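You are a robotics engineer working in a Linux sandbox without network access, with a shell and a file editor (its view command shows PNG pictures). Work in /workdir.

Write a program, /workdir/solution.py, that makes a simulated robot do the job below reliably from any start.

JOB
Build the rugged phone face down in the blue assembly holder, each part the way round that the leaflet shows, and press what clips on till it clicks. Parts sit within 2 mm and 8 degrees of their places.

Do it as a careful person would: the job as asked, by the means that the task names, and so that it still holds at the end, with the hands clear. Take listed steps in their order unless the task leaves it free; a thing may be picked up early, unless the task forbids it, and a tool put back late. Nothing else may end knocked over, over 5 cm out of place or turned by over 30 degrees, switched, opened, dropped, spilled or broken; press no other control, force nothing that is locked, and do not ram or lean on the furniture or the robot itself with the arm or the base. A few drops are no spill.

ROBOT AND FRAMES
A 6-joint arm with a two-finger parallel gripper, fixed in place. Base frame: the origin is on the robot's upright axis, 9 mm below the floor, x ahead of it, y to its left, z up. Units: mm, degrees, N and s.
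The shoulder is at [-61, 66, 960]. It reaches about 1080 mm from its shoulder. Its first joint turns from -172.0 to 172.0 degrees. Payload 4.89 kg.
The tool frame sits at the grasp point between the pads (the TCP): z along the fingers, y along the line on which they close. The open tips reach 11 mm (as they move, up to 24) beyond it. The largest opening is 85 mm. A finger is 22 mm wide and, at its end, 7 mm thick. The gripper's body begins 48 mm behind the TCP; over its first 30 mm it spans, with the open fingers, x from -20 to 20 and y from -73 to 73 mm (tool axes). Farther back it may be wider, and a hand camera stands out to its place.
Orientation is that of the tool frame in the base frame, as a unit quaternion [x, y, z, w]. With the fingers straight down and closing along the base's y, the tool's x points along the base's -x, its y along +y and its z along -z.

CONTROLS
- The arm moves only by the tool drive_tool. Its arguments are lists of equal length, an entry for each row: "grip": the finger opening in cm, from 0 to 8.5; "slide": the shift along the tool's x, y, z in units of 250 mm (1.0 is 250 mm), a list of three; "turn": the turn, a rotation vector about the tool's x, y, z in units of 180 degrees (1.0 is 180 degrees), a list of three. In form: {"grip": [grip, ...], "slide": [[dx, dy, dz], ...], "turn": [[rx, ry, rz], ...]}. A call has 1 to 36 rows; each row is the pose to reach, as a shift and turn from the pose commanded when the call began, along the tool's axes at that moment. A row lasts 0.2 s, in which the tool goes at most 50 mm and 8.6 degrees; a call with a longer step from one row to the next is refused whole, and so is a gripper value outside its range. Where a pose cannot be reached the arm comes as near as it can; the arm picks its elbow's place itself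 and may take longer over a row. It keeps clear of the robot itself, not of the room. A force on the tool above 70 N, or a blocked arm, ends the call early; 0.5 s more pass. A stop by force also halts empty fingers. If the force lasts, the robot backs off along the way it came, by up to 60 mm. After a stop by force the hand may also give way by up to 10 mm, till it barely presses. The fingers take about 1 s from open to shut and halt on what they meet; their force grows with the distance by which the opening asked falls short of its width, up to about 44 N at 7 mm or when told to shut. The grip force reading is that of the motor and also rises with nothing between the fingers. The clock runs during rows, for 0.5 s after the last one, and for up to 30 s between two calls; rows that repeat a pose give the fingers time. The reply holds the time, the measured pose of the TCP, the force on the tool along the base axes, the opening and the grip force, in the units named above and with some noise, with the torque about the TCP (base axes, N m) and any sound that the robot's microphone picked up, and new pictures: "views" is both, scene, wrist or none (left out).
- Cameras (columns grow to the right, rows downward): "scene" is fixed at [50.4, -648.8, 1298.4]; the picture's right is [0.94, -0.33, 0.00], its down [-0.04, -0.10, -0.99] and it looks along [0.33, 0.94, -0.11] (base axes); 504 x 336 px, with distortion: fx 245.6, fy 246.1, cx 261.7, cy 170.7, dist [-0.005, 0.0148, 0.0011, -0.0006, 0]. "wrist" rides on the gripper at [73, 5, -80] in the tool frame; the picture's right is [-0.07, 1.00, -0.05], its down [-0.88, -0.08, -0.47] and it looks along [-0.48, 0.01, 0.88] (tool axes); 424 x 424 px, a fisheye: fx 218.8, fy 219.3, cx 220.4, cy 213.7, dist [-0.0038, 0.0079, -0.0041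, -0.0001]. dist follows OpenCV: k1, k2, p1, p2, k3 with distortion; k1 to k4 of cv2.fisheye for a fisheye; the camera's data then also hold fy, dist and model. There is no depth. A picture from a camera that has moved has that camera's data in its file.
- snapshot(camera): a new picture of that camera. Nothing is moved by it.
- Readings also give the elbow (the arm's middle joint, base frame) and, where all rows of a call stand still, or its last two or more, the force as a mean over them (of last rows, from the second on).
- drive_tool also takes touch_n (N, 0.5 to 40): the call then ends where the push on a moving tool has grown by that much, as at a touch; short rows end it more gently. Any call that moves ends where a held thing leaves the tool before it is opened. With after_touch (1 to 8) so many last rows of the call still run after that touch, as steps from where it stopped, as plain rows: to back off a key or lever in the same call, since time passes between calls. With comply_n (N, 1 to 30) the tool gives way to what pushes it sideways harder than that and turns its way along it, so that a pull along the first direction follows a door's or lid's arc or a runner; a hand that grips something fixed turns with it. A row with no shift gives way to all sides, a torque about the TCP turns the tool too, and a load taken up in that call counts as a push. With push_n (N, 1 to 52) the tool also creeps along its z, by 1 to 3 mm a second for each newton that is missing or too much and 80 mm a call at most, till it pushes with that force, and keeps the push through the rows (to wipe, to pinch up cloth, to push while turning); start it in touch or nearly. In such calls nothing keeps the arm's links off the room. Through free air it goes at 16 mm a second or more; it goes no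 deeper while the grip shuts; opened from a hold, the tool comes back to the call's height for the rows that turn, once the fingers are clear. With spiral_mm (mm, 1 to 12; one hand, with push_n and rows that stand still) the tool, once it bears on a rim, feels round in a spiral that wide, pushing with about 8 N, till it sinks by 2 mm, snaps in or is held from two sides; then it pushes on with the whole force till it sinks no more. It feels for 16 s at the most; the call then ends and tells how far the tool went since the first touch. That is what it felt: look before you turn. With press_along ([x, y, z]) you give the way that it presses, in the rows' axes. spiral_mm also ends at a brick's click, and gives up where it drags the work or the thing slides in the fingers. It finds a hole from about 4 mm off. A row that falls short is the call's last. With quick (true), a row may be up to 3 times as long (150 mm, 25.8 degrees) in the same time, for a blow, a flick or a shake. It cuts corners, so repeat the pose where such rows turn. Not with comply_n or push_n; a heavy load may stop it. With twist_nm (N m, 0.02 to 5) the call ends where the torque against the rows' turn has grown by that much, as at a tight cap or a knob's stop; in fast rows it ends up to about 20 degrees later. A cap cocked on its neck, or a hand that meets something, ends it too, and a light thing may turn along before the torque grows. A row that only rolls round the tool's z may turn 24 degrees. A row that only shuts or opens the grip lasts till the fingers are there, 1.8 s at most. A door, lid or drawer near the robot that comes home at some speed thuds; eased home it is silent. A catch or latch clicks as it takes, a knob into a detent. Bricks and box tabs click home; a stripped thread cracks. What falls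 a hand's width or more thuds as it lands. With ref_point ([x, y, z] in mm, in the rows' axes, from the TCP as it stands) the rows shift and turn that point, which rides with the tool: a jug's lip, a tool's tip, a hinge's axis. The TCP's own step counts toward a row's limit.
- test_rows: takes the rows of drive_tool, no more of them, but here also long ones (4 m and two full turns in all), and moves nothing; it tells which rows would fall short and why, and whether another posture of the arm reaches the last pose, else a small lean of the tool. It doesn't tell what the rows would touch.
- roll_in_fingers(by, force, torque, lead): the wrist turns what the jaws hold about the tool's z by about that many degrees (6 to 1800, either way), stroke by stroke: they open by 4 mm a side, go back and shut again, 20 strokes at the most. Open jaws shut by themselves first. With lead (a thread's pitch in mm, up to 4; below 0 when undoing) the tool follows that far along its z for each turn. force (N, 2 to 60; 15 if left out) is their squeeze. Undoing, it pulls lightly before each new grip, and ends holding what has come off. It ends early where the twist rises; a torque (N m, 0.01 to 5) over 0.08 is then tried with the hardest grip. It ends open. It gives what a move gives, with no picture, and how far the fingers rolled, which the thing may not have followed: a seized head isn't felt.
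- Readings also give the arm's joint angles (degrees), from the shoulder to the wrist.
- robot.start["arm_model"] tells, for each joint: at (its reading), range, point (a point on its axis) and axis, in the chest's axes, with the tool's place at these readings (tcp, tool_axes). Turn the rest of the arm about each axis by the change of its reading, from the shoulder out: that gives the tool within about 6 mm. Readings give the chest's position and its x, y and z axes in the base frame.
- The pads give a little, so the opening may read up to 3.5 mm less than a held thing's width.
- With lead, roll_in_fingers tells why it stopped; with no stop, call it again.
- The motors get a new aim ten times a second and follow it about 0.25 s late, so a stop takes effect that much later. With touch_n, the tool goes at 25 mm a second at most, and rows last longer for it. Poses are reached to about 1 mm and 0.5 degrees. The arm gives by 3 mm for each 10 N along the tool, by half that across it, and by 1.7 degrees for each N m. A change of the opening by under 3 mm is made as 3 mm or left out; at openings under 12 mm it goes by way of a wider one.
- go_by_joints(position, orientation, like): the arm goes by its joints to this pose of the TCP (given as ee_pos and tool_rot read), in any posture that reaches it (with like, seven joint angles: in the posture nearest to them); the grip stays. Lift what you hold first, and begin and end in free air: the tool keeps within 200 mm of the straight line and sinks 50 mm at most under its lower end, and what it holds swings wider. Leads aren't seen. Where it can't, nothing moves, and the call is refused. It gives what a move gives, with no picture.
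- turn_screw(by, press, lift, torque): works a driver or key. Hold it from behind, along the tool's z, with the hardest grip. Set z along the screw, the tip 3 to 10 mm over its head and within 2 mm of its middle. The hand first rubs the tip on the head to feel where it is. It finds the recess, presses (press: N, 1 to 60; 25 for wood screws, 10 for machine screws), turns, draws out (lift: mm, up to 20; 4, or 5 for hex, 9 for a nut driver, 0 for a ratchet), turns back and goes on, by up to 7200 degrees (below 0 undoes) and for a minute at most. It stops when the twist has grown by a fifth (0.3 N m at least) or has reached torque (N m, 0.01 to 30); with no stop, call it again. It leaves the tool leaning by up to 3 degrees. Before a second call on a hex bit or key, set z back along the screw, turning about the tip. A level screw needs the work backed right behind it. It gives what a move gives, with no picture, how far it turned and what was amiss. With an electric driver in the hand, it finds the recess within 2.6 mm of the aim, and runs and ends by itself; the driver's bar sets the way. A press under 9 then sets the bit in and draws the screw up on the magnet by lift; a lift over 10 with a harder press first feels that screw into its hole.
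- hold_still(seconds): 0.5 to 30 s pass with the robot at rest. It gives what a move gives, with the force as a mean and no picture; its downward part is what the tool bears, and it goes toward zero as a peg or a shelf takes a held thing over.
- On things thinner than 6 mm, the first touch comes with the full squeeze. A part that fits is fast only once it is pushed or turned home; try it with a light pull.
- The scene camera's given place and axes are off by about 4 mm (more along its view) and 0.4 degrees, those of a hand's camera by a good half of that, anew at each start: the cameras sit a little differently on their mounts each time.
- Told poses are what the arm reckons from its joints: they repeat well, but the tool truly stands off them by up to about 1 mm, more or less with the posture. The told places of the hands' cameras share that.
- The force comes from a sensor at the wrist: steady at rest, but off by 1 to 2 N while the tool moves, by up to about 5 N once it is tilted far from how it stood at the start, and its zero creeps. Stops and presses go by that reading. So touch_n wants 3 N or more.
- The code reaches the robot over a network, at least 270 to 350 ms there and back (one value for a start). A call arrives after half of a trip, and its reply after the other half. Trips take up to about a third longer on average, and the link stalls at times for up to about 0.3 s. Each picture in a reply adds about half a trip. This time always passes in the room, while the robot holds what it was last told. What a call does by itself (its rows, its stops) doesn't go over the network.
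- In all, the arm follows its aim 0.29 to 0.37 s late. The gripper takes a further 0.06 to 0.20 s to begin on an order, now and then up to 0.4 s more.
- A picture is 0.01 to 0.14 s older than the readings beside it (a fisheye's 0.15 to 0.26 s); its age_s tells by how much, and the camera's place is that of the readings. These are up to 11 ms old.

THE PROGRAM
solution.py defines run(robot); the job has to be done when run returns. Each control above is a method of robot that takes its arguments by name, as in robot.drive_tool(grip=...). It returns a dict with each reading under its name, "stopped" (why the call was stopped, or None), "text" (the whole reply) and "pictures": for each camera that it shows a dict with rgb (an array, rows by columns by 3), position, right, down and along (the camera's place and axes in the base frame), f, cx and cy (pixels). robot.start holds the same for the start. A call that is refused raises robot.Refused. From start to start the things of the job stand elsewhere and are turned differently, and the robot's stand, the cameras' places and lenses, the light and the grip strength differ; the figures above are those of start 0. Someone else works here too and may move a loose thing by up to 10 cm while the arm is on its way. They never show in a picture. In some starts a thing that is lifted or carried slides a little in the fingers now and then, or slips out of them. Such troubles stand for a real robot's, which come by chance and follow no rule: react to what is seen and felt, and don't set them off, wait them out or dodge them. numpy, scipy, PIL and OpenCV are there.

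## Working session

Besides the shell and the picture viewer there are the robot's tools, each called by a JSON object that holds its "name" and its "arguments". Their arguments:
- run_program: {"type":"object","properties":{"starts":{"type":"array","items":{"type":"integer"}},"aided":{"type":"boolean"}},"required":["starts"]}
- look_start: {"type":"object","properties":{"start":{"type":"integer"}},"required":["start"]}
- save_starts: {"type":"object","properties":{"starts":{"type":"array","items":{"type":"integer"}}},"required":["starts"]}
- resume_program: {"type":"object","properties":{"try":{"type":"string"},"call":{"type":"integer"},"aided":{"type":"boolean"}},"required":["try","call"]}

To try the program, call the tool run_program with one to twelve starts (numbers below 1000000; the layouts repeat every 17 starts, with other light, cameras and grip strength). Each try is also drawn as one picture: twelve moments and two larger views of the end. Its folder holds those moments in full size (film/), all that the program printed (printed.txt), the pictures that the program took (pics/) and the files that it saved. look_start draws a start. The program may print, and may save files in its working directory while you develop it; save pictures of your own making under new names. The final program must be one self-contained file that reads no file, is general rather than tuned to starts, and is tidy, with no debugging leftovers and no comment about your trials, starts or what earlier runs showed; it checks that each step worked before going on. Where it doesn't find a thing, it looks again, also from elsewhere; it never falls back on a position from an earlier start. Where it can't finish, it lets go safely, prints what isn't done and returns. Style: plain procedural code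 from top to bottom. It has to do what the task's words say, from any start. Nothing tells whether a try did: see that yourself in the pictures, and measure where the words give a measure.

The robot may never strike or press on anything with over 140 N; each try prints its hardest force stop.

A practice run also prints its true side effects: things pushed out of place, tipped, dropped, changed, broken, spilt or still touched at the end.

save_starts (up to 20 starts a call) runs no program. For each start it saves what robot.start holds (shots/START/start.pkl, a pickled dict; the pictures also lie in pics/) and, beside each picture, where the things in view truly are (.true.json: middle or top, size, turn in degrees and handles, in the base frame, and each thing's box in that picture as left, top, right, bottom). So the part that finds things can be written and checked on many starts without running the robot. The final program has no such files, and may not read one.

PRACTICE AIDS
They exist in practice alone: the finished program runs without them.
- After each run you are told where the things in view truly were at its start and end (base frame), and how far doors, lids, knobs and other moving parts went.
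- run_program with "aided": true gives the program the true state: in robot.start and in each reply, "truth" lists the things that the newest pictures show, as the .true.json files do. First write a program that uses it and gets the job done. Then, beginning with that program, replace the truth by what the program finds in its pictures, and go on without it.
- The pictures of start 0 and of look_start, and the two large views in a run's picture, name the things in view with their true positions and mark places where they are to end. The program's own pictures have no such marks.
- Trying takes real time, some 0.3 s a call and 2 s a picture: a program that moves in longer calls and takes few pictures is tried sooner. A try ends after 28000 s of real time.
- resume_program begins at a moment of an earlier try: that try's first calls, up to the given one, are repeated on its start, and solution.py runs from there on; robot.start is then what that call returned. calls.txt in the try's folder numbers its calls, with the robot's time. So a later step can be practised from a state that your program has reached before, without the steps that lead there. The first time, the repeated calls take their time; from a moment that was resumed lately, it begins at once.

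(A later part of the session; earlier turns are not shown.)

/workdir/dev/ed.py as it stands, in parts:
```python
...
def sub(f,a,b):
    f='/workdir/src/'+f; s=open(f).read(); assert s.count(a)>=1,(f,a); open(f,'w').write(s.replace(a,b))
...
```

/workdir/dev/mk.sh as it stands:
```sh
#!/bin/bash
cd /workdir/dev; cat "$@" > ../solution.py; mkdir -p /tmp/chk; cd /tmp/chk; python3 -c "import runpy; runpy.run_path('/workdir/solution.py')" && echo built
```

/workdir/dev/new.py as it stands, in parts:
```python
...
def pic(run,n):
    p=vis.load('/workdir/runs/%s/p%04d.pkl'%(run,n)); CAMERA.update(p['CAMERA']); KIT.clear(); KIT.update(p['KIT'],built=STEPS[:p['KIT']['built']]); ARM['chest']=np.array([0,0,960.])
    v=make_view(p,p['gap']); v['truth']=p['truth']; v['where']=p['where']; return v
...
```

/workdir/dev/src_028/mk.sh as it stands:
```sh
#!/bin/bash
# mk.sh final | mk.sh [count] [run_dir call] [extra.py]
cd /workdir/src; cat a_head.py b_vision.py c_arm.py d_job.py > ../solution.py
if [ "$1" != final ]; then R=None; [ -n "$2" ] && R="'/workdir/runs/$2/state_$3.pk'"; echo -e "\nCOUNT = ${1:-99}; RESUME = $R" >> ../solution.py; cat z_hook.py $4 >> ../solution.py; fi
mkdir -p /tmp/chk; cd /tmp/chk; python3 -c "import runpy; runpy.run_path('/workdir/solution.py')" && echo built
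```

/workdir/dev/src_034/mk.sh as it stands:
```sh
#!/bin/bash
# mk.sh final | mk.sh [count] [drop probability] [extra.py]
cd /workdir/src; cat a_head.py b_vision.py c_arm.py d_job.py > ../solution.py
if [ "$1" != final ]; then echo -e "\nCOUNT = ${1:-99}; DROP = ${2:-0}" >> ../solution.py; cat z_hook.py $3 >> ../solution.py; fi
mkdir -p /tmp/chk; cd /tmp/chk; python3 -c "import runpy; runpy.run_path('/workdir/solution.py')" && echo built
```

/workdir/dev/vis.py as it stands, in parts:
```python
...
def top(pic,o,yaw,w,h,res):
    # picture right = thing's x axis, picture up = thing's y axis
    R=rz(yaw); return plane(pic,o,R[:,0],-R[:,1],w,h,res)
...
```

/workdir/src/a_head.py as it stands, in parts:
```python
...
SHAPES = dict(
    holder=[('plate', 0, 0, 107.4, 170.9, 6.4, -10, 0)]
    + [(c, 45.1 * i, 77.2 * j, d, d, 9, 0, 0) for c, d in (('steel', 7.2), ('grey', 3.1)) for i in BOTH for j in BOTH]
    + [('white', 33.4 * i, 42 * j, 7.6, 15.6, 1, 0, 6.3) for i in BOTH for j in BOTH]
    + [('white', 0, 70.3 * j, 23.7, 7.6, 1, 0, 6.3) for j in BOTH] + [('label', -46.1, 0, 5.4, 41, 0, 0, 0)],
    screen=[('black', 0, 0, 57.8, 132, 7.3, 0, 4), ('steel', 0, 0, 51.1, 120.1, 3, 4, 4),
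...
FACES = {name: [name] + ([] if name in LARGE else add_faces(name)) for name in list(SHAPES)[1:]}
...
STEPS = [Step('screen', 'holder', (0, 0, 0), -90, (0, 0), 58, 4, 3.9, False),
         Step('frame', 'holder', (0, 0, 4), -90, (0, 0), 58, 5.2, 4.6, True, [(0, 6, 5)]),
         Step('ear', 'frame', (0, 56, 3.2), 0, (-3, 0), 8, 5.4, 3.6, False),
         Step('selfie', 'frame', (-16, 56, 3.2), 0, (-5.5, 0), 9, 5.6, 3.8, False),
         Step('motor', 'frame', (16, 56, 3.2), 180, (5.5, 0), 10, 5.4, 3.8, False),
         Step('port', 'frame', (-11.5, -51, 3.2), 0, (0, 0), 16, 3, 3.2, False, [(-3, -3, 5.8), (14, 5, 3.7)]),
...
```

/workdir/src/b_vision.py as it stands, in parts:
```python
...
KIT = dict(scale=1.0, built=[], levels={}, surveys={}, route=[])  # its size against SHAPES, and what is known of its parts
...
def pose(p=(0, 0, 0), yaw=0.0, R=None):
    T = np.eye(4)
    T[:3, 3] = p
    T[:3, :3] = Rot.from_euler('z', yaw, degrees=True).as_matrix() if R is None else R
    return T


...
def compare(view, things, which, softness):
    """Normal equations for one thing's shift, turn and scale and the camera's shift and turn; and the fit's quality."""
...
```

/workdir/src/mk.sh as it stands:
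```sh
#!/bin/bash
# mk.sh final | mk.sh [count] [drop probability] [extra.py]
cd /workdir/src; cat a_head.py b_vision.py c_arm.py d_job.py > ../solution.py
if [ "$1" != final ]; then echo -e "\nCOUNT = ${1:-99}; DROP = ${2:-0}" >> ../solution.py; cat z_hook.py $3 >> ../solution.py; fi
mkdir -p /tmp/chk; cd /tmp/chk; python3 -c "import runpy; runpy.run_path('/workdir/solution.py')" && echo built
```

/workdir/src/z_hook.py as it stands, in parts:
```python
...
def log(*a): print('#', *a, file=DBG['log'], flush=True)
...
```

```bash
cd /workdir && sed -n 301,700p src/d_job.py; cat src/z_hook.py
```

```text
            plan = inspect(step, P, pair)
            if plan:
                return plan
    return ranked[0][1], None

# ---------------------------------------------------------------- finding a part that has gone astray


def stations_round(name, P):
    x, y = (P - KIT['holder'])[:2, 3]
    return [(min(x + dx, 85), y + dy, 190 if name in LARGE else 140) for dx, dy in ((0, 0), (-50, 0), (0, 55), (50, 0), (0, -35))]


def changes(references):
    """Looks again from where the reference views were taken; gives the small things that are new, as (strength, middle)."""
    pairs = list(zip(references, survey([view['station'] for view in references])))
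    middle = pose(np.mean([eye(view)[:3, 3] for view in references], 0))
    layers, places = [], []
    for z in KIT['holder'][2, 3] + np.arange(-8, 26, 3):
        change, count = 0, 0
        for pair in pairs:
            (old, seen, points), (new, seen_now, _) = [plan_view(view, at_height(middle, z), 280, 1, 0.8) for view in pair]
            near = np.linalg.norm((points - eye(pair[0])[:3, 3])[..., :2], axis=-1) < 130
            seen = cv2.erode(seen * seen_now * near, np.ones((5, 5)))
            difference = np.sqrt(new) - np.sqrt(old * new[seen > 0].mean() / old[seen > 0].mean())
            change, count = change + seen * np.clip(abs(difference).max(-1) - 0.3, 0, 1), count + seen
        layers.append(blur(change / np.maximum(count, 2), 3))
        places.append(points)
    best = np.max(layers, 0)
    peaks = np.argwhere((best == cv2.dilate(best, np.ones((21, 21)))) & (best > max(0.12, best.max() / 2)))
    found = [(best[i, j], pose(places[np.argmax([layer[i, j] for layer in layers])][i, j])) for i, j in peaks]
    return sorted(found, key=first, reverse=True)[:3]


def size_up(face, middle, radius, views):
    """How sure it is that a part lies on this face near the place, at whatever height and slant, and its pose."""
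    shape, under = SHAPES[face], sum(phone(), [])
    P = pose(middle[:3, 3] - (0, 0, height(face) / 2))
    starts = [spot(views[0], face, [P], radius)[0][1]]
    if face not in LARGE:
        starts += [P @ pose(yaw=yaw) for yaw in range(0, 360 // SYMMETRY.get(face, 1), 45)]
    fits = [fit(views[:1], shape, Q, SLIDE + TURN * (SYMMETRY.get(face) != ROUND), under, softnesses=(2, 1)) for Q in starts]
    P, _ = fit(views, shape, max(fits, key=lambda result: result[1] - (apart(result[0], P) > radius))[0], SLIDE + SINK,
               under, softnesses=(3, 1.5))
    P, quality = fit_either_way(views, face, P, SLIDE + SINK, under)
    aslant = fit_either_way(views, face, P, SLIDE + SINK + TILT, under)
    if face in LARGE or aslant[1] > quality + 0.04:
        P, quality = aslant
    own = np.median([spot(view, face, [P], 2.5)[0][0] for view in views])
    possible = -3 < P[2, 3] - standing(P[None, :3, 3])[0] < 35 and P[2, 2] > 0.55 and apart(P, middle) < 1.5 * radius
    return possible * (quality + max(0, own)) / 2, P


def whereabouts(name, last, trust):
    """Where a part that has gone astray may have its middle, as a place, a radius and what speaks for it."""
    yield raised(last, height(name) / 2), 18, trust
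    if name in LARGE:
        for stations in (stations_round(name, ARM.get('released', last)), WHOLE_BENCH):
            yield from ((P, 18, 0) for _, P, _ in candidates(name, survey(stations))[:3])
    else:
        for views in (KIT['route'], KIT['surveys'][MODULE_BOARD]):
            yield from ((P, 4 + extent(name) / 2, np.clip(strength - 0.5, 0, 0.35)) for strength, P in changes(views))


def track_down(name, last, trust):
    """Searches until it is sure of the part, or else takes the best: the face it lies on, its pose and views of it."""
    best = (0.45, None)
    for middle, radius, bonus in whereabouts(name, last, trust):
        views = [dict(view, edges=(edge_directions(blur(view['rgb'], 0.8)) ** 2).sum(-1))
                 for view in survey(stations_round(name, middle))]
        for face in FACES[name]:
            certainty, P = size_up(face, middle, radius, views)
            plain = 0.05 * face.endswith('top')  # a patterned shape fits a plain face nearly as well as a plain one does
            best = max(best, (certainty + bonus + plain, (face, P, views)), key=first)
        if best[0] > 0.68:
            break
    return best[1]

# ---------------------------------------------------------------- moving a part


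def holding(grasp):
    return abs(ARM['gap'] - grasp.width) < min(4, 1 + 0.12 * grasp.width)


def let_go(grasp):
    ARM['released'] = ARM['at']
    go(grip=max(grasp.width + 4, ARM['gap'] + 4, 12.3), rest=3)
    go(raised(ARM['aim'], 15), stride=5)


def pick(name, P, grasp):
    """Takes hold of the part. Gives its pose in the tool's axes, or None."""
    G = fingers_at(*grasp)
    if apart(ARM['aim'], P @ G) > 10:
        travel(at_height(P @ G, max(KIT['holder'][2, 3] + 55, (P @ G)[2, 3] + 15)), grip=grasp.width + 7, rest=3)
    free, unloaded = go(raised(P @ G, 10), grip=grasp.width + 7, rest=2, touch_n=4), ARM['push']
    if free and go(P @ G, stride=2, touch_n=4):
        settle(P @ G, (0.8, 0.8, 0.25), unloaded)
    off = (inv(P) @ ARM['at'] - G)[:3, 3]
    off -= G[:3, 1] * (G[:3, 1] @ off)  # the fingers centre the part between them
    if grasp.point[2] + off[2] < max(sized(SHAPES[name][0][7]) - 1.2, 1.5):
        go(grip=grasp.width - 6, rest=3)
        if holding(grasp) and go(raised(ARM['aim'], 12), stride=6) and holding(grasp):
            return inv(shifted(G, off))
        go(grip=max(grasp.width + 7, 12.3), rest=3)
    go(raised(ARM['aim'], 30), stride=8)
    return None


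def carry(step, grasp, T):
    clearance = max(19, (seat(step) - KIT['holder'])[2, 3] + (25 if step.name == 'link' else 13))
    return travel(T, clearance, stride=20, rest=2) and holding(grasp)


def put_aside(step, grasp, held):
    """Lays the part on the spare pedestal, turned so that the arm can take it well from there. Gives its pose."""
    def cost(P):
        T, plan = P @ inv(held), plan_grasp(step, P)
        return (not reachable(T, raised(T, 30)), not (plan and can_seat(step, plan[1])),
                abs((yaw_of(inv(KIT['spare']) @ P) + 90) % 180 - 90) + abs(posture(T)[1] - posture(ARM['aim'])[1]) / 6)

    ways = [KIT['spare'] @ pose(yaw=yaw) for yaw in range(-18, 19, 6)] if step.name in LARGE else [tipping_place()]
    P = min((U @ pose(yaw=yaw) for U in ways for yaw in (0, 180)), key=cost)
    if carry(step, grasp, raised(P @ inv(held), 10)):
        go(raised(P @ inv(held), -2), stride=1, touch_n=3)
    let_go(grasp)
    return P


def tipping_place():
    """The spare pedestal, with its y the way in which the arm can point with its fingers nearly level."""
    return pose(KIT['spare'][:3, 3], np.degrees(np.arctan2(KIT['holder'][1, 3], KIT['holder'][0, 3])) - 5)


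def tip_over(face, P):
    """Rolls a part a quarter turn along its y: takes it with the fingers nearly level, sets it down with them upright."""
    width, length = sized(*SHAPES[face][0][3:5])
    grasp = Grasp((0, 7.5 - length / 2, 0), 90, width, 62)
    T = tipping_place() @ fingers_at((0, 7, 0), 90, width, -np.clip(2.7 * (length - 5.5), 0, 22))
    if pick(face, P, grasp) is not None and go(raised(ARM['aim'], 12), raised(T, 22), raised(T, 12)):
        go(T, stride=1, touch_n=3)
        let_go(grasp)
    go(raised(T, 30))


def drag_clear(face, P, views):
    """Drags a small part a little way under the shut fingers, towards where it has the most room."""
    P, reach = pose(P[:3, 3], yaw_of(P)), int(extent(face)) + 8
    disc = np.array([(x, y) for x in range(-reach, reach + 1) for y in range(-reach, reach + 1) if np.hypot(x, y) < reach])
    way = min((14 * np.array([np.cos(a), np.sin(a), 0]) for a in np.arange(16) * np.pi / 8),
              key=lambda way: clutter(views, face, P, disc + way[:2]))
    top = min((P @ fingers_at((0, 0, height(face)), side, 0) for side in (0, 180)), key=lambda T: abs(posture(T)[1]))
    travel(raised(top, 30), grip=0, rest=5)
    touch(top, 15, 3)
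    go(ARM['aim'], shifted(ARM['aim'], P[:3, :3] @ way), stride=2, push_n=3)
    go(raised(ARM['aim'], 30), stride=8)
    return P @ pose(0.7 * way)


def rub(radius):
    """Slides what is under the fingers round a small circle, pressing lightly, so that it finds its recess."""
    A = ARM['aim']
    circle = [shifted(A, (radius * np.cos(a), radius * np.sin(a), 0)) for a in np.arange(18) * np.pi / 8]
    drive([A] * 2 + circle + [A] * 3, push_n=4)


def place(step, grasp, held):
    """Brings the part over its seat, aims by a last look, and sets it in. Tells whether it got there."""
    name, fills_holder = step.name, step.width > 52
    hover = 8.5 if fills_holder or name == 'link' else 6.5
    if not carry(step, grasp, raised(seat(step) @ inv(held), 13 if step.on == 'shell' else hover)):
        let_go(grasp)
        return False
    view = look()
    U = hand(view) @ held
    if fills_holder:
        U, _ = fit([view], SHAPES[name], U, SLIDE + TURN, sum(phone(), []))
    for base in ('holder',) + (() if fills_holder else ('frame', 'logic') if step.on == 'logic' else (step.on,)):
        realign(view, base, [(SHAPES[name], U)])
    S = seat(step)
    T = pose(S[:3, 3], yaw_of(S) - yaw_of(U)) @ shifted(hand(view), -U[:3, 3])
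    ARM['clicked'] = False
    settle(raised(T, hover - 1), (0.18, 0.18, 1), ARM['push'])
    if name in DROPS:
        go(raised(ARM['aim'], DROPS[name] - (ARM['at'] - T)[2, 3]), stride=0.8)
    else:
        go(raised(ARM['aim'], -hover - 4), stride=0.8, touch_n=3)
        for radius in (0.8, 1.4):
            if holding(grasp) and not step.clips and step.edge > 4 and (ARM['at'] - T)[2, 3] > 1.2:
                rub(radius)
        go(rest=5, push_n=1.5)
    let_go(grasp)
    return True

# ---------------------------------------------------------------- pressing and checking


def tops(step, side):
    """Poses of the shut fingers on the seated part."""
    points = [sized(*point) for point in step.feel] or [(*sized(*step.hold), height(step.name))]
    leans = [PRESS_LEANS.get(step.name, 0) * np.cos(np.radians(side - step.side)), 0]
    return [seat(step) @ fingers_at(point, side, 0, lean) for point, lean in zip(points, leans)]


def lies_flat(T):
    """Feels whether the part lies down in its recess, and helps it in if it rides on the rim."""
    go(raised(T, 10), grip=0, rest=4)
    proud = touch(T)
    for radius in (1.2, 2.2):
        if 0.9 < proud < 3:
            rub(radius)
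            proud = (ARM['at'] - T)[2, 3]
    go(raised(ARM['aim'], 12), stride=6)
    return -1.5 < proud < 0.9


def clicks_home(T):
    """Presses the part, harder by degrees, until it clicks; but not while it stands too high to be on its clips."""
    go(raised(T, 12), grip=0, rest=4)
    proud = touch(T, 6)
    for radius in (0, 1.2, 2.2):
        if radius and -1.5 < proud < 4:
            rub(radius)
            proud = (ARM['at'] - T)[2, 3]
        for force in (8, 13, 19, 26, 34, 43, 52):
            if ARM['clicked'] or not -1.5 < proud < 1.9 + radius / 4 or not bear_down(force):
                break
        bear_down(3)
        proud = (ARM['at'] - T)[2, 3]
        if ARM['clicked']:
            break
    go(raised(ARM['aim'], 15), stride=5)
    return ARM['clicked'] or -1.5 < proud < 0.2


def seated(step, side):
    top, *others = tops(step, side)
    return (clicks_home if step.clips else lies_flat)(top) and all(map(lies_flat, others))

# ---------------------------------------------------------------- the job


def retrieve(step, last):
    """Brings a part that has gone astray onto the spare pedestal, right way up. Gives its pose and the grasp, or None."""
    tried, drags = [], 0
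    for attempt in range(15):
        sighting = track_down(step.name, last, 0.2 * (attempt > 0))
        if sighting is None:
            break
        face, last, views = sighting
        spare = KIT.setdefault('spare', pose(last[:3, 3], yaw_of(last)))
        if apart(last, spare) < 16 and abs(last - spare)[2, 3] < 3:
            P = at_height(pose(last[:3, 3], yaw_of(last)), spare[2, 3])
            askew, P = min(((abs(yaw_of(inv(tipping_place()) @ U)), U) for U in turns(face, P)), key=first)
            plan = inspect(step, P) if face == step.name else None
            if plan:
                return plan
            if face != step.name and askew < 20:
                tip_over(face, P)
                continue
        drawbacks, P, grasp = plan_rescue(face, last, views, tried)
        if grasp is None:
            break
        if drawbacks > 0.06 + 0.08 * drags and face not in LARGE:
            last, drags = drag_clear(face, P, views), drags + 1
            continue
        held = pick(face, P, grasp)
        tried.append(P @ fingers_at(*grasp))
        if held is not None:
            last = put_aside(step, grasp, held)
    return None


def install(step, P, grasp):
    """Builds in the part that lies in the pose P. If it is lost or misses its seat, retrieves it and starts over."""
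    if grasp:
        if step.name in ('screen', 'frame'):
            KIT['spare'] = P
        blank_out(KIT['route'] + KIT['surveys'][board_of(step.name)], step.name, P)
    plan = grasp and (P, grasp)
    for _ in range(6):
        plan = plan or retrieve(step, P)
        if plan is None:
            break
        (P, grasp), plan = plan, None
        held = pick(step.name, P, grasp)
        if held is not None and not can_seat(step, grasp):
            P = put_aside(step, grasp, held)
            plan = inspect(step, P)
        elif held is not None and place(step, grasp, held):
            if seated(step, grasp.side):
                return True
            P = seat(step)
    return False


def record(step):
    KIT[step.name] = seat(step)
    KIT['built'].append(step)


def build():
    if not find_holder():
        return
    # The lens guard gives the level and the turn of the module board; a touch might tip a smaller part over.
    KIT['layout'], _ = find(next(step for step in STEPS if step.name == 'guard'))
    for step in STEPS:
        if step.name == 'shell':
            loose = [other for other in KIT['built'] if not other.clips and not other.feel and other.name not in LARGE]
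            if not all(seated(other, other.side) or install(other, seat(other), None) for other in loose):
                return
        if not install(step, *find(step)):
            return
        record(step)


def run(robot):
    begin(robot)
    try:
        build()
    except robot.Refused as refusal:
        print('The robot refused a move:', refusal)
    if ARM['gap'] > ARM['grip'] + 3:
        go(raised(ARM['aim'], -80), stride=2, touch_n=3)
        go(grip=ARM['gap'] + 6, rest=3)
    go(raised(ARM['aim'], 80), stride=20)
    left = [step.name for step in STEPS if step not in KIT['built']]
    print('Not built in: ' + ', '.join(left) if left else 'The phone is built.')

# ==== DEV HOOK
import pickle as _pk, sys as _sys, time as _time, os as _os
cv2.setNumThreads(1)
np.set_printoptions(precision=2, suppress=True, linewidth=200)
DBG = dict(calls=0, log=open('log.txt', 'w'), t0=_time.time(), dropped=[], drop=None, truth=None)
def log(*a): print('#', *a, file=DBG['log'], flush=True)
def _stack(k=2):
    fr = _sys._getframe(k); st = []
    while fr and fr.f_code.co_name not in ('run', 'build', 'install', '_install', '<module>'): st.append(fr.f_code.co_name); fr = fr.f_back
    return '/'.join([x for x in st[::-1] if x not in ('drive', 'go', 'look', '_w', '<listcomp>', 'find', '_carry', 'bear_down')])
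class Spy:
    def __init__(s, r): s.r = r; s.start = r.start; s.Refused = r.Refused
    def __getattr__(s, n):
        def f(**kw):
            st = _stack(); forced = False
            if DBG['drop'] is not None and 'carry' in st:
                way = np.linalg.norm(np.diff([[0, 0, 0]] + kw['slide'], axis=0), axis=1).cumsum()
                k = int(np.searchsorted(way, DBG['drop'] * way[-1])); DBG['drop'] = None; forced = True
                kw = {key: v[:k + 2] for key, v in kw.items()}; kw['grip'] = [g if i < k else min(8.5, ARM['gap'] / 10 + .6) for i, g in enumerate(kw['grip'])]
            r = getattr(s.r, n)(**kw); DBG['calls'] += 1
            if forced: r = dict(r, stopped='forced', text='FORCED left the tool measured one')
            if r.get('heard'): DBG['f'] = kw.get('push_n', 0)
            if n == 'snapshot':
                DBG['truth'] = r.get('truth')
                _pk.dump(dict(r['pictures'][kw['camera']], truth=r.get('truth'), gap=ARM['gap'], at=ARM['at'], CAMERA=CAMERA, KIT=_kit(), where=st), open('p%04d.pkl' % DBG['calls'], 'wb'))
                print(DBG['calls'], st, 'PIC', file=DBG['log'], flush=True)
            elif 'ee_pos' in r:
                extra = [l for l in r['text'].split('\n') if l.split(':')[0] not in ('time_s','ee_pos','tool_rot','wrist_force','mean force','moment','finger_gap','grasp_force','joint angles','elbow','chest position','chest axes','stops so far') and not l.startswith('joints allow')]
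                extra = ' | '.join(extra).replace("the force on the tool changed by as much as was asked; the commanded pose now lies on the row's line, as far along as the tool got", 'TOUCH')
                print(DBG['calls'], st, r['time_s'], {k: v for k, v in kw.items() if k not in ('grip', 'slide', 'turn')} or '', r['ee_pos'], 'F', r.get('mean force') or r['wrist_force'], 'gap %.1f' % (10 * kw.get('grip', [0])[-1]), r['finger_gap'], r['grasp_force'], extra, file=DBG['log'], flush=True)
            return r
        return f
def _kit(): return dict(KIT, built=len(KIT['built']), surveys={}, route=[])
def _tilt(T): return np.degrees(np.arccos(min(1, T[2, 2])))
def _b(T): return '(%.1f %.1f %.1f y%.1f)' % (*T[:3, 3], yaw_of(T))
def _h(T): return '(%.0f %.0f %.0f)' % tuple((T - KIT['holder'])[:3, 3])
def _d(T): return '(%.2f %.2f %.2f y%.1f)' % (*T[:3, 3], yaw_of(T))
def _wrap(name, say):
    f = globals()[name]
    def _w(*a, **k):
        r = f(*a, **k); t = say(r, *a, **k)
        if t: log(t)
        return r
    globals()[name] = _w
_wrap('look', lambda v: v.update(truth=DBG['truth']))
_wrap('fit', lambda r, v, s, T, free, *a, **k: 'fit%d%s q%.2f' % (len(v), _d(inv(T) @ r[0]), r[1]))
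NAMES = dict(screen='screen', frame='mid frame', ear='ear sp', selfie='selfie', motor='coin', port='port board', ringer='ringer', logic='logic', large='large cam', wide='wide cam', reader='reader', shield='shield', battery='phone battery', link='link', shell='back shell', guard='guard', bumper='bumper')
def _true(name, T, views):
    ts = [(apply(inv(T), t['centre']) - (0, 0, height(name) / 2), t) for v in views for t in v['truth'] or [] if NAMES[name.split()[0]] in t['name']]
    return min(ts, key=lambda e: np.linalg.norm(e[0])) if ts else (None, None)
class Abort(Exception): pass
_wrap('size_up', lambda r, face, *a: DBG.update(sz=max(r[0], DBG['sz'] if ' ' in face else 0)) or 'sz %s%.2f' % (face.split()[-1][0] if ' ' in face else 'U', r[0]))
_wrap('changes', lambda r, v: '@%d CH %s' % (DBG['calls'], ' '.join('%.2f' % s + _h(P) for s, P in r)))
def _tracked(r, name, *a):
    if r is None: return '@%d NOTFOUND' % DBG['calls']
    off, t = _true(r[0], r[1], r[2])
    if t is None and DBG['sz'] > .8: return '@%d TRACK? %s%s' % (DBG['calls'], r[0].split()[-1], _h(r[1]))
    if t is None or np.linalg.norm(off) > 12:
        log('@%d TRACK FALSE %s%s' % (DBG['calls'], r[0], _h(r[1])))
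        if DROP: raise Abort
        return
    return '@%d TRACK %s%s t%.0f/%d err%.0f' % (DBG['calls'], r[0].split()[-1], _h(r[1]), _tilt(r[1]), t['tilt'], np.linalg.norm(off))
_wrap('track_down', _tracked)
_wrap('tip_over', lambda r, *a: '@%d TIP' % DBG['calls'])
_wrap('put_aside', lambda r, *a: '@%d ASIDE' % DBG['calls'])
def _inhand(r, view, base, held=()):
    if base != 'holder': return
    s, T = held[0]; name = [n for n in SHAPES if SHAPES[n] is s][0]; off, t = _true(name, T, [view])
    if t is None: return
    dy = (t['yaw'] - yaw_of(T) + 45) % 90 - 45 if SYMMETRY.get(name) != ROUND else 0
    if name == 'link': off += (0.8, 0, 3.3)
    if abs(off).max() > 2.4 or t['tilt'] > 4 or abs(dy) > 2: return 'SLID true %s y%.0f tilt %s' % (np.round(off, 1), dy, t['tilt'])
_wrap('realign', _inhand)
_wrap('spot', lambda r, v, n, p, radius, *a: radius == 12 and _sys._getframe(2).f_code.co_name == 'inspect' and 'spot %.2f' % r[0][0])
_wrap('candidates', lambda r, *a: '@%d cands %s' % (DBG['calls'], ' '.join('%.2f' % c[0] + _h(c[1]) for c in r[:3])))
_g = lambda r: 's%d l%d' % (r[1].side, r[1].lean)
_wrap('inspect', lambda r, *a: '@%d ' % DBG['calls'] + ('REJECT' if r is None else 'plan %s %s' % (_b(r[0]), _g(r))))
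_wrap('plan_rescue', lambda r, *a: 'NOPLAN' if r[2] is None else 'rescue %s at %.0f %.0f c%.2f' % (_g(r[1:]), *r[2].point[:2], r[0]))
_wrap('drag_clear', lambda r, *a: '@%d DRAG' % DBG['calls'])
_wrap('touch', lambda r, *a: 'touch %.2f' % r)
_wrap('rub', lambda r, x: 'RUB %.1f' % x)
_wrap('pick', lambda r, *a: '@%d PICKFAIL' % DBG['calls'] if r is None else 'picked gap %.1f' % ARM['gap'])
_wrap('place', lambda r, *a: '@%d ' % DBG['calls'] + ('placed' if r else 'LOST'))
_wrap('lies_flat', lambda r, *a: not r and 'NOTFLAT')
_wrap('clicks_home', lambda r, *a: 'click%s' % DBG.get('f') if r else 'NOCLICK')
def _save(name):
    _pk.dump((_kit(), CAMERA, {k: ARM[k] for k in ('aim', 'grip', 'chest')}, DBG['calls']), open('state_%d.pk' % DBG['calls'], 'wb'))
    return 'STATE %s %d wall %.0f cpu %.0f' % (name, DBG['calls'], _time.time() - DBG['t0'], _time.process_time())
_wrap('record', lambda r, s: _save(s.name))
_wrap('find_holder', lambda r: 'holder %s s%.3f ' % (_b(KIT['holder']), KIT['scale']) + _save('holder') if r else 'NOHOLDER')
_c = carry
def _carry(step, grasp, T):
    if step not in DBG['dropped'] and DBG['rng'].random() < DROP and (DROP < 1 or step.name not in LARGE): DBG['drop'] = DBG['rng'].random(); DBG['dropped'].append(step)
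    return _c(step, grasp, T)
carry = _carry
_run = run
def run(robot):
    DBG['rng'] = np.random.default_rng(int(robot.start['pictures']['wrist']['rgb'].sum()))
    _i = install
    def _install(s, *a):
        try: ok = _i(s, *a)
        except Abort: ok = False
        return ok or log('GAVEUP') or DROP > 0 and s.name not in ('screen', 'frame', 'logic', 'shell')
    globals()['install'] = _install
    _r = record
    def _record(s):
        _r(s)
        if len(KIT['built']) >= COUNT: raise SystemExit
    globals()['record'] = _record
    try: _run(Spy(robot))
    except SystemExit: pass
    except Exception as e:
        import traceback; log('CRASH', repr(e)[:150], [(f.name, f.lineno) for f in traceback.extract_tb(e.__traceback__)][-4:])
```

```bash
cd /workdir && cat dev/ed.py && cat dev/t33.py && cat dev/dr.sh dev/pr.sh dev/chk.py && ls runs | tail -30
```

```text
import re
def sub(f,a,b):
    f='/workdir/src/'+f; s=open(f).read(); assert s.count(a)>=1,(f,a); open(f,'w').write(s.replace(a,b))
def func(f,name,new):
    f='/workdir/src/'+f; s=open(f).read(); m=re.search(r'^def %s\(.*?(?=\n\n\n(def|@)|\n\n# ---|\Z)'%name,s,re.S|re.M); assert m,name
    open(f,'w').write(s[:m.start()]+new.strip('\n')+('\n' if m.end()==len(s) else '')+s[m.end():])
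from new import *
import re
cv2.setNumThreads(1)
def marked(name,P,views):
    body, marks = (SHAPES[name][:1], P), (SHAPES[name][1:], P)
    return np.array([(1 - compare(view, [body, marks], 1, 0)[2]) / (1 - compare(view, [marks, body], 0, 0)[2]) for view in views])
for run in ('036_start106','036_start107','033_start13','033_start1','033_start8'):
    seen={}
    for l in open('/workdir/runs/%s/log.txt'%run):
        m=re.match(r'# @(\d+) TRACK (\w+)\((.*?)\) t\d+/(\d+)',l)
        if not m or 30<int(m.group(4))<150: continue
        n=int(m.group(1)); vs=[pic(run,n-8+2*k) for k in range(5)]; name=STEPS[len(KIT['built'])].name
        key=(name,int(m.group(4))>90); seen[key]=seen.get(key,0)+1
        if seen[key]>(3 if name=='shield' else 1): continue
        M=pose(KIT['holder'][:3,3]+np.array(m.group(3).split(),float)+(0,0,3))
        s,P=size_up(name,M,8,vs); t,_=size_up(name+' on its top',M,8,vs)
        print(run,n,name,m.group(4),'%.3f %.3f'%(s,t),marked(name,P,vs),flush=True)
#!/bin/bash
# drop / anomaly report
/workdir/dev/sh.sh "$1" '^# fit|cands|spot|picked|plan|placed|touch|click[0-9N]' '==|SLID|LOST|PICKFAIL|NOCLICK|NOTFLAT|!!|TRACK|NOTFOUND|GAVEUP|CRASH|REJECT' | sed -E 's/ wall [0-9]+ cpu [0-9]+//; s/ \(the readings.*stop\)//; s/force on the tool passed its limit at//; s/ l0//g; s/STATE //; s/ place.carry.travel left the tool; @[0-9]+ LOST/ drop/; s/ put_aside.carry.travel left the tool/ dropA/; s/rescue /R/g; s/ at / /g; s/; sz ([tse])0?/ \1/g; s/sz U0?/U/g' | grep -v '^END$' | cut -c1-${2:-600}
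#!/bin/bash
# pr.sh run prevpart part : press steps
awk "/STATE $2/{f=1} /STATE $3/{f=0} f && /clicks_home|place /" /workdir/runs/$1/log.txt | grep -vE "push_n': (8|13|19).0}|PIC" | sed -E "s/^([0-9]+) [^ ]*\/?([a-z_]{3}) [0-9.]+ /\1 /; s/gap.*(heard).*/\1/; s/gap.*//; s/[{}',]//g; s/push_n: ([0-9]+)[0-9.]*/p\1/" | tr '\n' ';' | cut -c1-${4:-1800}; echo
from new import *
# last true pose of each part in the holder's axes, against its seat
for d in sorted(glob.glob('/workdir/runs/'+sys.argv[1])):
    run=d.split('/')[-1]; last={}
    for n in pics(run):
        p=vis.load('%s/p%04d.pkl'%(d,n))
        for t in p['truth'] or []: last[t['name']]=(t,p['KIT']['built'])
    pic(run,n); out=[]
    for i,s in enumerate(STEPS[:16]):
        t,k=[v for key,v in last.items() if NAMES[s.name] in key][0]
        if k<=i: out.append('%s ?'%s.name); continue
        off=apply(inv(seat(s)),t['centre'])-(0,0,height(s.name)/2); dy=(t['yaw']-yaw_of(seat(s))+45)%360-45
        out.append('%s%s%s%s'%(s.name[:4],'' if abs(off).max()<1.3 else np.round(off,1),'' if abs(dy)<3 or s.name=='motor' else ' y%.0f'%dy,' t%d'%t['tilt'] if t['tilt']>1 else ''))
    print(run,'; '.join(out))
032_start15
032_start5
033_start1
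033_start13
033_start4
033_start8
034_start0
034_start10
034_start11
034_start12
034_start15
034_start16
034_start2
034_start3
034_start5
034_start6
034_start7
034_start9
035_start11
035_start16
035_start5
035_start9
036_start103
036_start106
036_start107
036_start110
036_start111
036_start113
036_start115
036_start116
```

```bash
cd /workdir/dev && cat > e40.py <<'E'
from ed import *
sub('d_job.py','''def size_up(face, middle, radius, views):''','''def markings(name, P, views):
    """How much of the misfit on a part's top goes when its markings are drawn on it: next to none if it lies on its top."""
    body, marks = (SHAPES[name][:1], P), (SHAPES[name][1:], P)
    return 1 - np.median([(1 - compare(view, [body, marks], 1, 0)[2]) / (1 - compare(view, [marks, body], 0, 0)[2])
                          for view in views])


def size_up(face, middle, radius, views):''')
sub('d_job.py','''    possible = -3 <''','''    if face + ' on its top' in SHAPES:
        quality += np.clip(0.4 * (markings(face, P, views) - 0.2), -0.1, 0.1)
    possible = -3 <''')
sub('d_job.py','''            plain = 0.05 * face.endswith('top')  # a patterned shape fits a plain face nearly as well as a plain one does
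            best = max(best, (certainty + bonus + plain, (face, P, views)), key=first)''','''            best = max(best, (certainty + bonus, (face, P, views)), key=first)''')
E
python3 e40.py; cd ..; src/mk.sh; cat dev/new.py; cat > dev/t34.py <<'E'
from new import *
import re
from multiprocessing import Pool
cv2.setNumThreads(1)
def work(a):
    run,n,tilt,pos=a
    vs=[pic(run,n-8+2*k) for k in range(5)]; name=STEPS[len(KIT['built'])].name
    M=pose(KIT['holder'][:3,3]+np.array(pos.split(),float)+(0,0,3))
    r=[(size_up(f,M,8,vs)[0],f) for f in FACES[name]]
    return '%s %d %s tilt %s -> %s  %s'%(run,n,name,tilt,max(r)[1].split()[-1],' '.join('%.2f'%x for x,_ in r))
jobs=[]
for run in ('036_start106','036_start107','033_start13','033_start1','033_start8','033_start4'):
    k=0
    for l in open('/workdir/runs/%s/log.txt'%run):
        m=re.match(r'# @(\d+) TRACK (\w+)\((.*?)\) t\d+/(\d+)',l)
        if m:
            k+=1
            if k<=8: jobs.append((run,int(m.group(1)),m.group(4),m.group(3)))
with Pool(4) as p:
    for s in p.imap(work,jobs): print(s,flush=True)
E
cd dev; nproc; time python3 t34.py
```

```text
built
import sys, glob, time, os
os.environ['OMP_NUM_THREADS']=os.environ['OPENBLAS_NUM_THREADS']='1'
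for _f in ('a_head','b_vision','c_arm','d_job'): exec(compile(open('/workdir/src/%s.py'%_f).read(),'/workdir/src/%s.py'%_f,'exec'))
import vis
np.set_printoptions(precision=2, suppress=True, linewidth=200)
def pic(run,n):
    p=vis.load('/workdir/runs/%s/p%04d.pkl'%(run,n)); CAMERA.update(p['CAMERA']); KIT.clear(); KIT.update(p['KIT'],built=STEPS[:p['KIT']['built']]); ARM['chest']=np.array([0,0,960.])
    v=make_view(p,p['gap']); v['truth']=p['truth']; v['where']=p['where']; return v
def pics(run,where=''): return [int(l.split()[0]) for l in open('/workdir/runs/%s/log.txt'%run) if l.endswith('PIC\n') and where in l]
def b(T): return '(%.1f %.1f %.1f y%.1f)' % (*T[:3, 3], yaw_of(T))
def overlay(v,things,centre,c=110,size=660,gamma=.7):
    uv0=np.round(pixels(v,apply(inv(eye(v)),centre)))-c//2; k=size/c
    im=cv2.warpAffine(v['rgb'],np.float32([[k,0,-(uv0[0]-.5)*k-.5],[0,k,-(uv0[1]-.5)*k-.5]]),(size,size),flags=cv2.INTER_CUBIC); im=np.uint8(255*(np.clip(im,0,255)/255)**gamma)
    for shape,T in things:
        for bl in shape:
            uv=pixels(v,apply(inv(eye(v))@T,KIT['scale']*lifted(outline(*bl[1:6],*bl[8:]),max(bl[6:8]))))
            cv2.polylines(im,[np.int32(((uv-uv0+.5)*k-.5)*16)],True,(0,255,0),1,cv2.LINE_AA,4)
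    return im[::-1,::-1].copy()
NAMES = dict(screen='screen', frame='mid frame', ear='ear sp', selfie='selfie', motor='coin', port='port board', ringer='ringer', logic='logic', large='large cam', wide='wide cam', reader='reader', shield='shield', battery='phone battery', link='link', shell='back shell', guard='guard', bumper='bumper')
def true(v,name): return [pose(np.array(t['centre'])-(0,0,height(name)/2),t['yaw']) for t in v['truth'] or [] if NAMES[name] in t['name']]
2
036_start106 472 shield tilt 180 -> top  0.83 0.00 0.87
036_start106 487 shield tilt 180 -> top  0.84 0.00 0.88
036_start106 511 shield tilt 180 -> top  0.83 0.00 0.86
036_start106 533 shield tilt 0 -> shield  0.92 0.00 0.85
036_start106 553 shield tilt 90 -> side  0.11 0.78 0.14
036_start106 573 shield tilt 180 -> top  0.83 0.00 0.87
036_start106 593 shield tilt 0 -> shield  0.87 0.00 0.83
036_start106 613 shield tilt 90 -> side  0.13 0.79 0.16
036_start107 482 shield tilt 0 -> shield  0.85 0.00 0.81
036_start107 501 shield tilt 0 -> shield  0.86 0.32 0.83
036_start107 524 shield tilt 90 -> side  0.11 0.76 0.14
036_start107 547 shield tilt 180 -> top  0.81 0.00 0.85
036_start107 570 shield tilt 0 -> shield  0.86 0.00 0.83
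036_start107 597 shield tilt 90 -> side  0.09 0.78 0.12
036_start107 619 shield tilt 180 -> top  0.80 0.00 0.84
036_start107 641 shield tilt 0 -> shield  0.87 0.00 0.83
033_start13 173 ear tilt 0 -> ear  0.97 0.30 0.26 0.16
033_start13 186 ear tilt 0 -> ear  0.96 0.26 0.26 0.15
033_start13 200 ear tilt 0 -> ear  0.96 0.28 0.26 0.15
033_start13 213 ear tilt 0 -> ear  0.96 0.27 0.25 0.16
033_start13 226 ear tilt 0 -> ear  0.96 0.26 0.12 0.16
033_start13 239 ear tilt 0 -> ear  0.96 0.27 0.26 0.16
033_start13 252 ear tilt 0 -> ear  0.97 0.25 0.25 0.16
033_start13 266 ear tilt 0 -> ear  0.96 0.25 0.23 0.16
033_start1 174 ear tilt 180 -> top  0.76 0.72 0.95 0.00
033_start1 193 ear tilt 180 -> top  0.47 0.60 0.89 0.45
033_start1 214 ear tilt 90 -> side  0.29 0.79 0.69 0.49
033_start1 234 ear tilt 0 -> ear  0.97 0.23 0.23 0.22
033_start1 305 selfie tilt 0 -> selfie  0.91 0.00 0.27
033_start1 325 selfie tilt 0 -> selfie  0.90 0.11 0.13
033_start1 392 motor tilt 0 -> motor  1.01 0.32 0.69
033_start1 411 motor tilt 0 -> motor  0.98 0.26 0.62
033_start8 178 ear tilt 0 -> ear  0.96 0.24 0.00 0.00
033_start8 200 ear tilt 0 -> ear  0.97 0.25 0.23 0.00
033_start8 239 ear tilt 0 -> ear  0.90 0.35 0.41 0.21
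033_start8 267 ear tilt 0 -> ear  0.96 0.16 0.26 0.13
033_start8 335 selfie tilt 180 -> top  0.44 0.62 0.91
033_start8 354 selfie tilt 180 -> top  0.47 0.64 0.92
033_start8 374 selfie tilt 90 -> side  0.35 0.78 0.48
033_start8 395 selfie tilt 0 -> selfie  0.91 0.07 0.13
033_start4 94 screen tilt 0 -> screen  0.89
033_start4 204 ear tilt 0 -> ear  0.99 0.23 0.16 0.22
033_start4 224 ear tilt 0 -> ear  0.98 0.17 0.37 0.20
033_start4 315 selfie tilt 0 -> selfie  0.87 0.09 0.13
033_start4 334 selfie tilt 0 -> selfie  0.91 0.07 0.11
033_start4 437 motor tilt 49 -> motor  0.49 0.00 0.08
033_start4 581 port tilt 23 -> port  0.94 0.30 0.34
033_start4 603 port tilt 0 -> port  0.96 0.00 0.24
real	4m3.657s
user	6m28.968s
sys	0m0.760s
```

```bash
cd /workdir; for r in 036_start103 036_start110 036_start113; do dev/pr.sh $r screen frame 900; dev/pr.sh $r large wide 900; done
```

```text
114 touch_n: 3 [731.8 450.2 772.9] F [-0.1 -0.3 0.7] ;115 p1 [731.0 450.3 772.6] F [0.01 -0.32 1.07] ;118  [736.6 450.7 792.1] F [-0.12 0.19 -0.45] ;119  [736.9 450.7 785.5] F [0.2 0.1 -0.1] ;120 touch_n: 3 [737.2 450.9 781.2] F [0.3 0.0 0.6] ;121 p8 [737.2 451.1 780.8] F [0.48 -0.43 8.2] ;122 p13 [737.6 450.5 780.5] F [0.09 0.01 12.48] ;123 p19 [737.8 450.4 780.3] F [-0.24 -0.19 18.65] ;124 p26 [737.4 450.5 779.6] F [-1.38 -0.89 25.81] heard;125 p3 [737.5 450.5 780.1] F [-0.19 -0.39 3.27] ;126  [737.5 450.4 793.9] F [0.3 0.0 -0.2] ;

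373  [771.3 447.8 784.1] F [0.8 -0.1 -0.7] ;376  [771.1 447.8 798.4] F [0.47 0.08 -0.87] ;377  [771.1 447.9 792.0] F [0.3 0.2 -0.5] ;378 touch_n: 3 [771.1 447.9 786.9] F [0.5 0.2 0.2] ;379 p8 [770.7 448.4 785.6] F [0.38 -0.58 7.28] heard;380 p3 [771.1 448.6 785.8] F [0.15 -0.47 3.42] ;381  [770.7 448.6 798.6] F [0.3 0.5 -1.1] ;

117 touch_n: 3 [765.1 211.7 769.4] F [1.2 0.5 -0.1] ;118 p1 [765.1 211.7 769.3] F [0.97 0.45 1.61] ;121  [770.8 211.7 788.5] F [-0.23 -0.3 0.84] ;122  [770.9 211.8 783.0] F [0.5 -0.2 0.6] ;123 touch_n: 3 [770.8 211.7 777.9] F [0.3 -0.1 1.0] ;124 p8 [770.8 211.3 777.6] F [0.78 0.49 7.75] ;125 p13 [771.2 211.4 777.7] F [-0.73 0.71 13.06] ;126 p19 [771.1 211.5 777.5] F [-0.7 -0.13 18.92] ;127 p26 [770.9 211.2 777.4] F [-1.38 1.55 25.66] ;128 p34 [770.4 211.4 776.0] F [-1.21 0.03 33.59] heard;129 p3 [770.5 211.5 777.1] F [0.04 -1.03 3.18] ;130  [770.3 211.2 790.7] F [0.3 0.0 -0.3] ;

388  [803.6 203.2 781.5] F [0.4 0.2 -0.2] ;391  [803.2 203.2 795.4] F [0.84 -0.45 0.25] ;392  [803.5 203.1 789.3] F [0.2 -0.3 0.5] ;393 touch_n: 3 [803.6 203.1 783.5] F [0.5 -0.2 -0.1] heard;394 p3 [803.5 202.3 783.1] F [-0.4 -0.23 3.2] ;395  [803.4 202.1 796.5] F [-0.1 -0.3 -0.5] ;

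118 touch_n: 3 [696.6 380.6 765.1] F [0.0 0.1 1.0] ;119 p1 [695.9 380.2 765.0] F [-0.08 0.26 1.08] ;122  [702.3 380.1 784.1] F [-0.02 -0.01 -0.27] ;123  [701.3 380.8 778.6] F [0.2 -0.1 -0.1] ;124 touch_n: 3 [701.5 380.7 773.7] F [0.1 0.2 0.7] ;125 p8 [701.7 380.6 773.3] F [0.05 0.19 7.95] ;126 p13 [701.9 380.3 773.1] F [-0.13 0.38 12.92] ;127 p19 [702.0 380.3 772.9] F [-0.51 0.66 18.71] ;128 p26 [701.7 380.3 772.6] F [-0.17 1.37 25.82] ;129 p34 [701.7 380.6 771.7] F [-0.13 1.89 33.5] heard;130 p3 [701.6 380.7 772.5] F [-0.61 -0.14 3.04] ;131  [701.7 380.5 785.8] F [0.0 0.6 -0.6] ;

378  [734.7 374.8 776.5] F [0.0 0.2 0.2] ;381  [734.3 375.5 790.4] F [0.3 0.03 -0.15] ;382  [734.4 375.6 784.0] F [-0.1 -0.2 0.2] ;383 touch_n: 3 [734.1 375.6 779.3] F [0.4 0.0 1.0] ;384 p8 [734.0 375.7 777.8] F [-1.33 -0.61 7.19] heard;385 p3 [734.0 375.8 778.0] F [-0.69 -0.19 3.31] ;386  [734.2 375.5 791.6] F [-0.3 0.3 -0.5] ;
```

```bash
cd /workdir
cp -r src dev/src_037; src/mk.sh
```

```text
built
```

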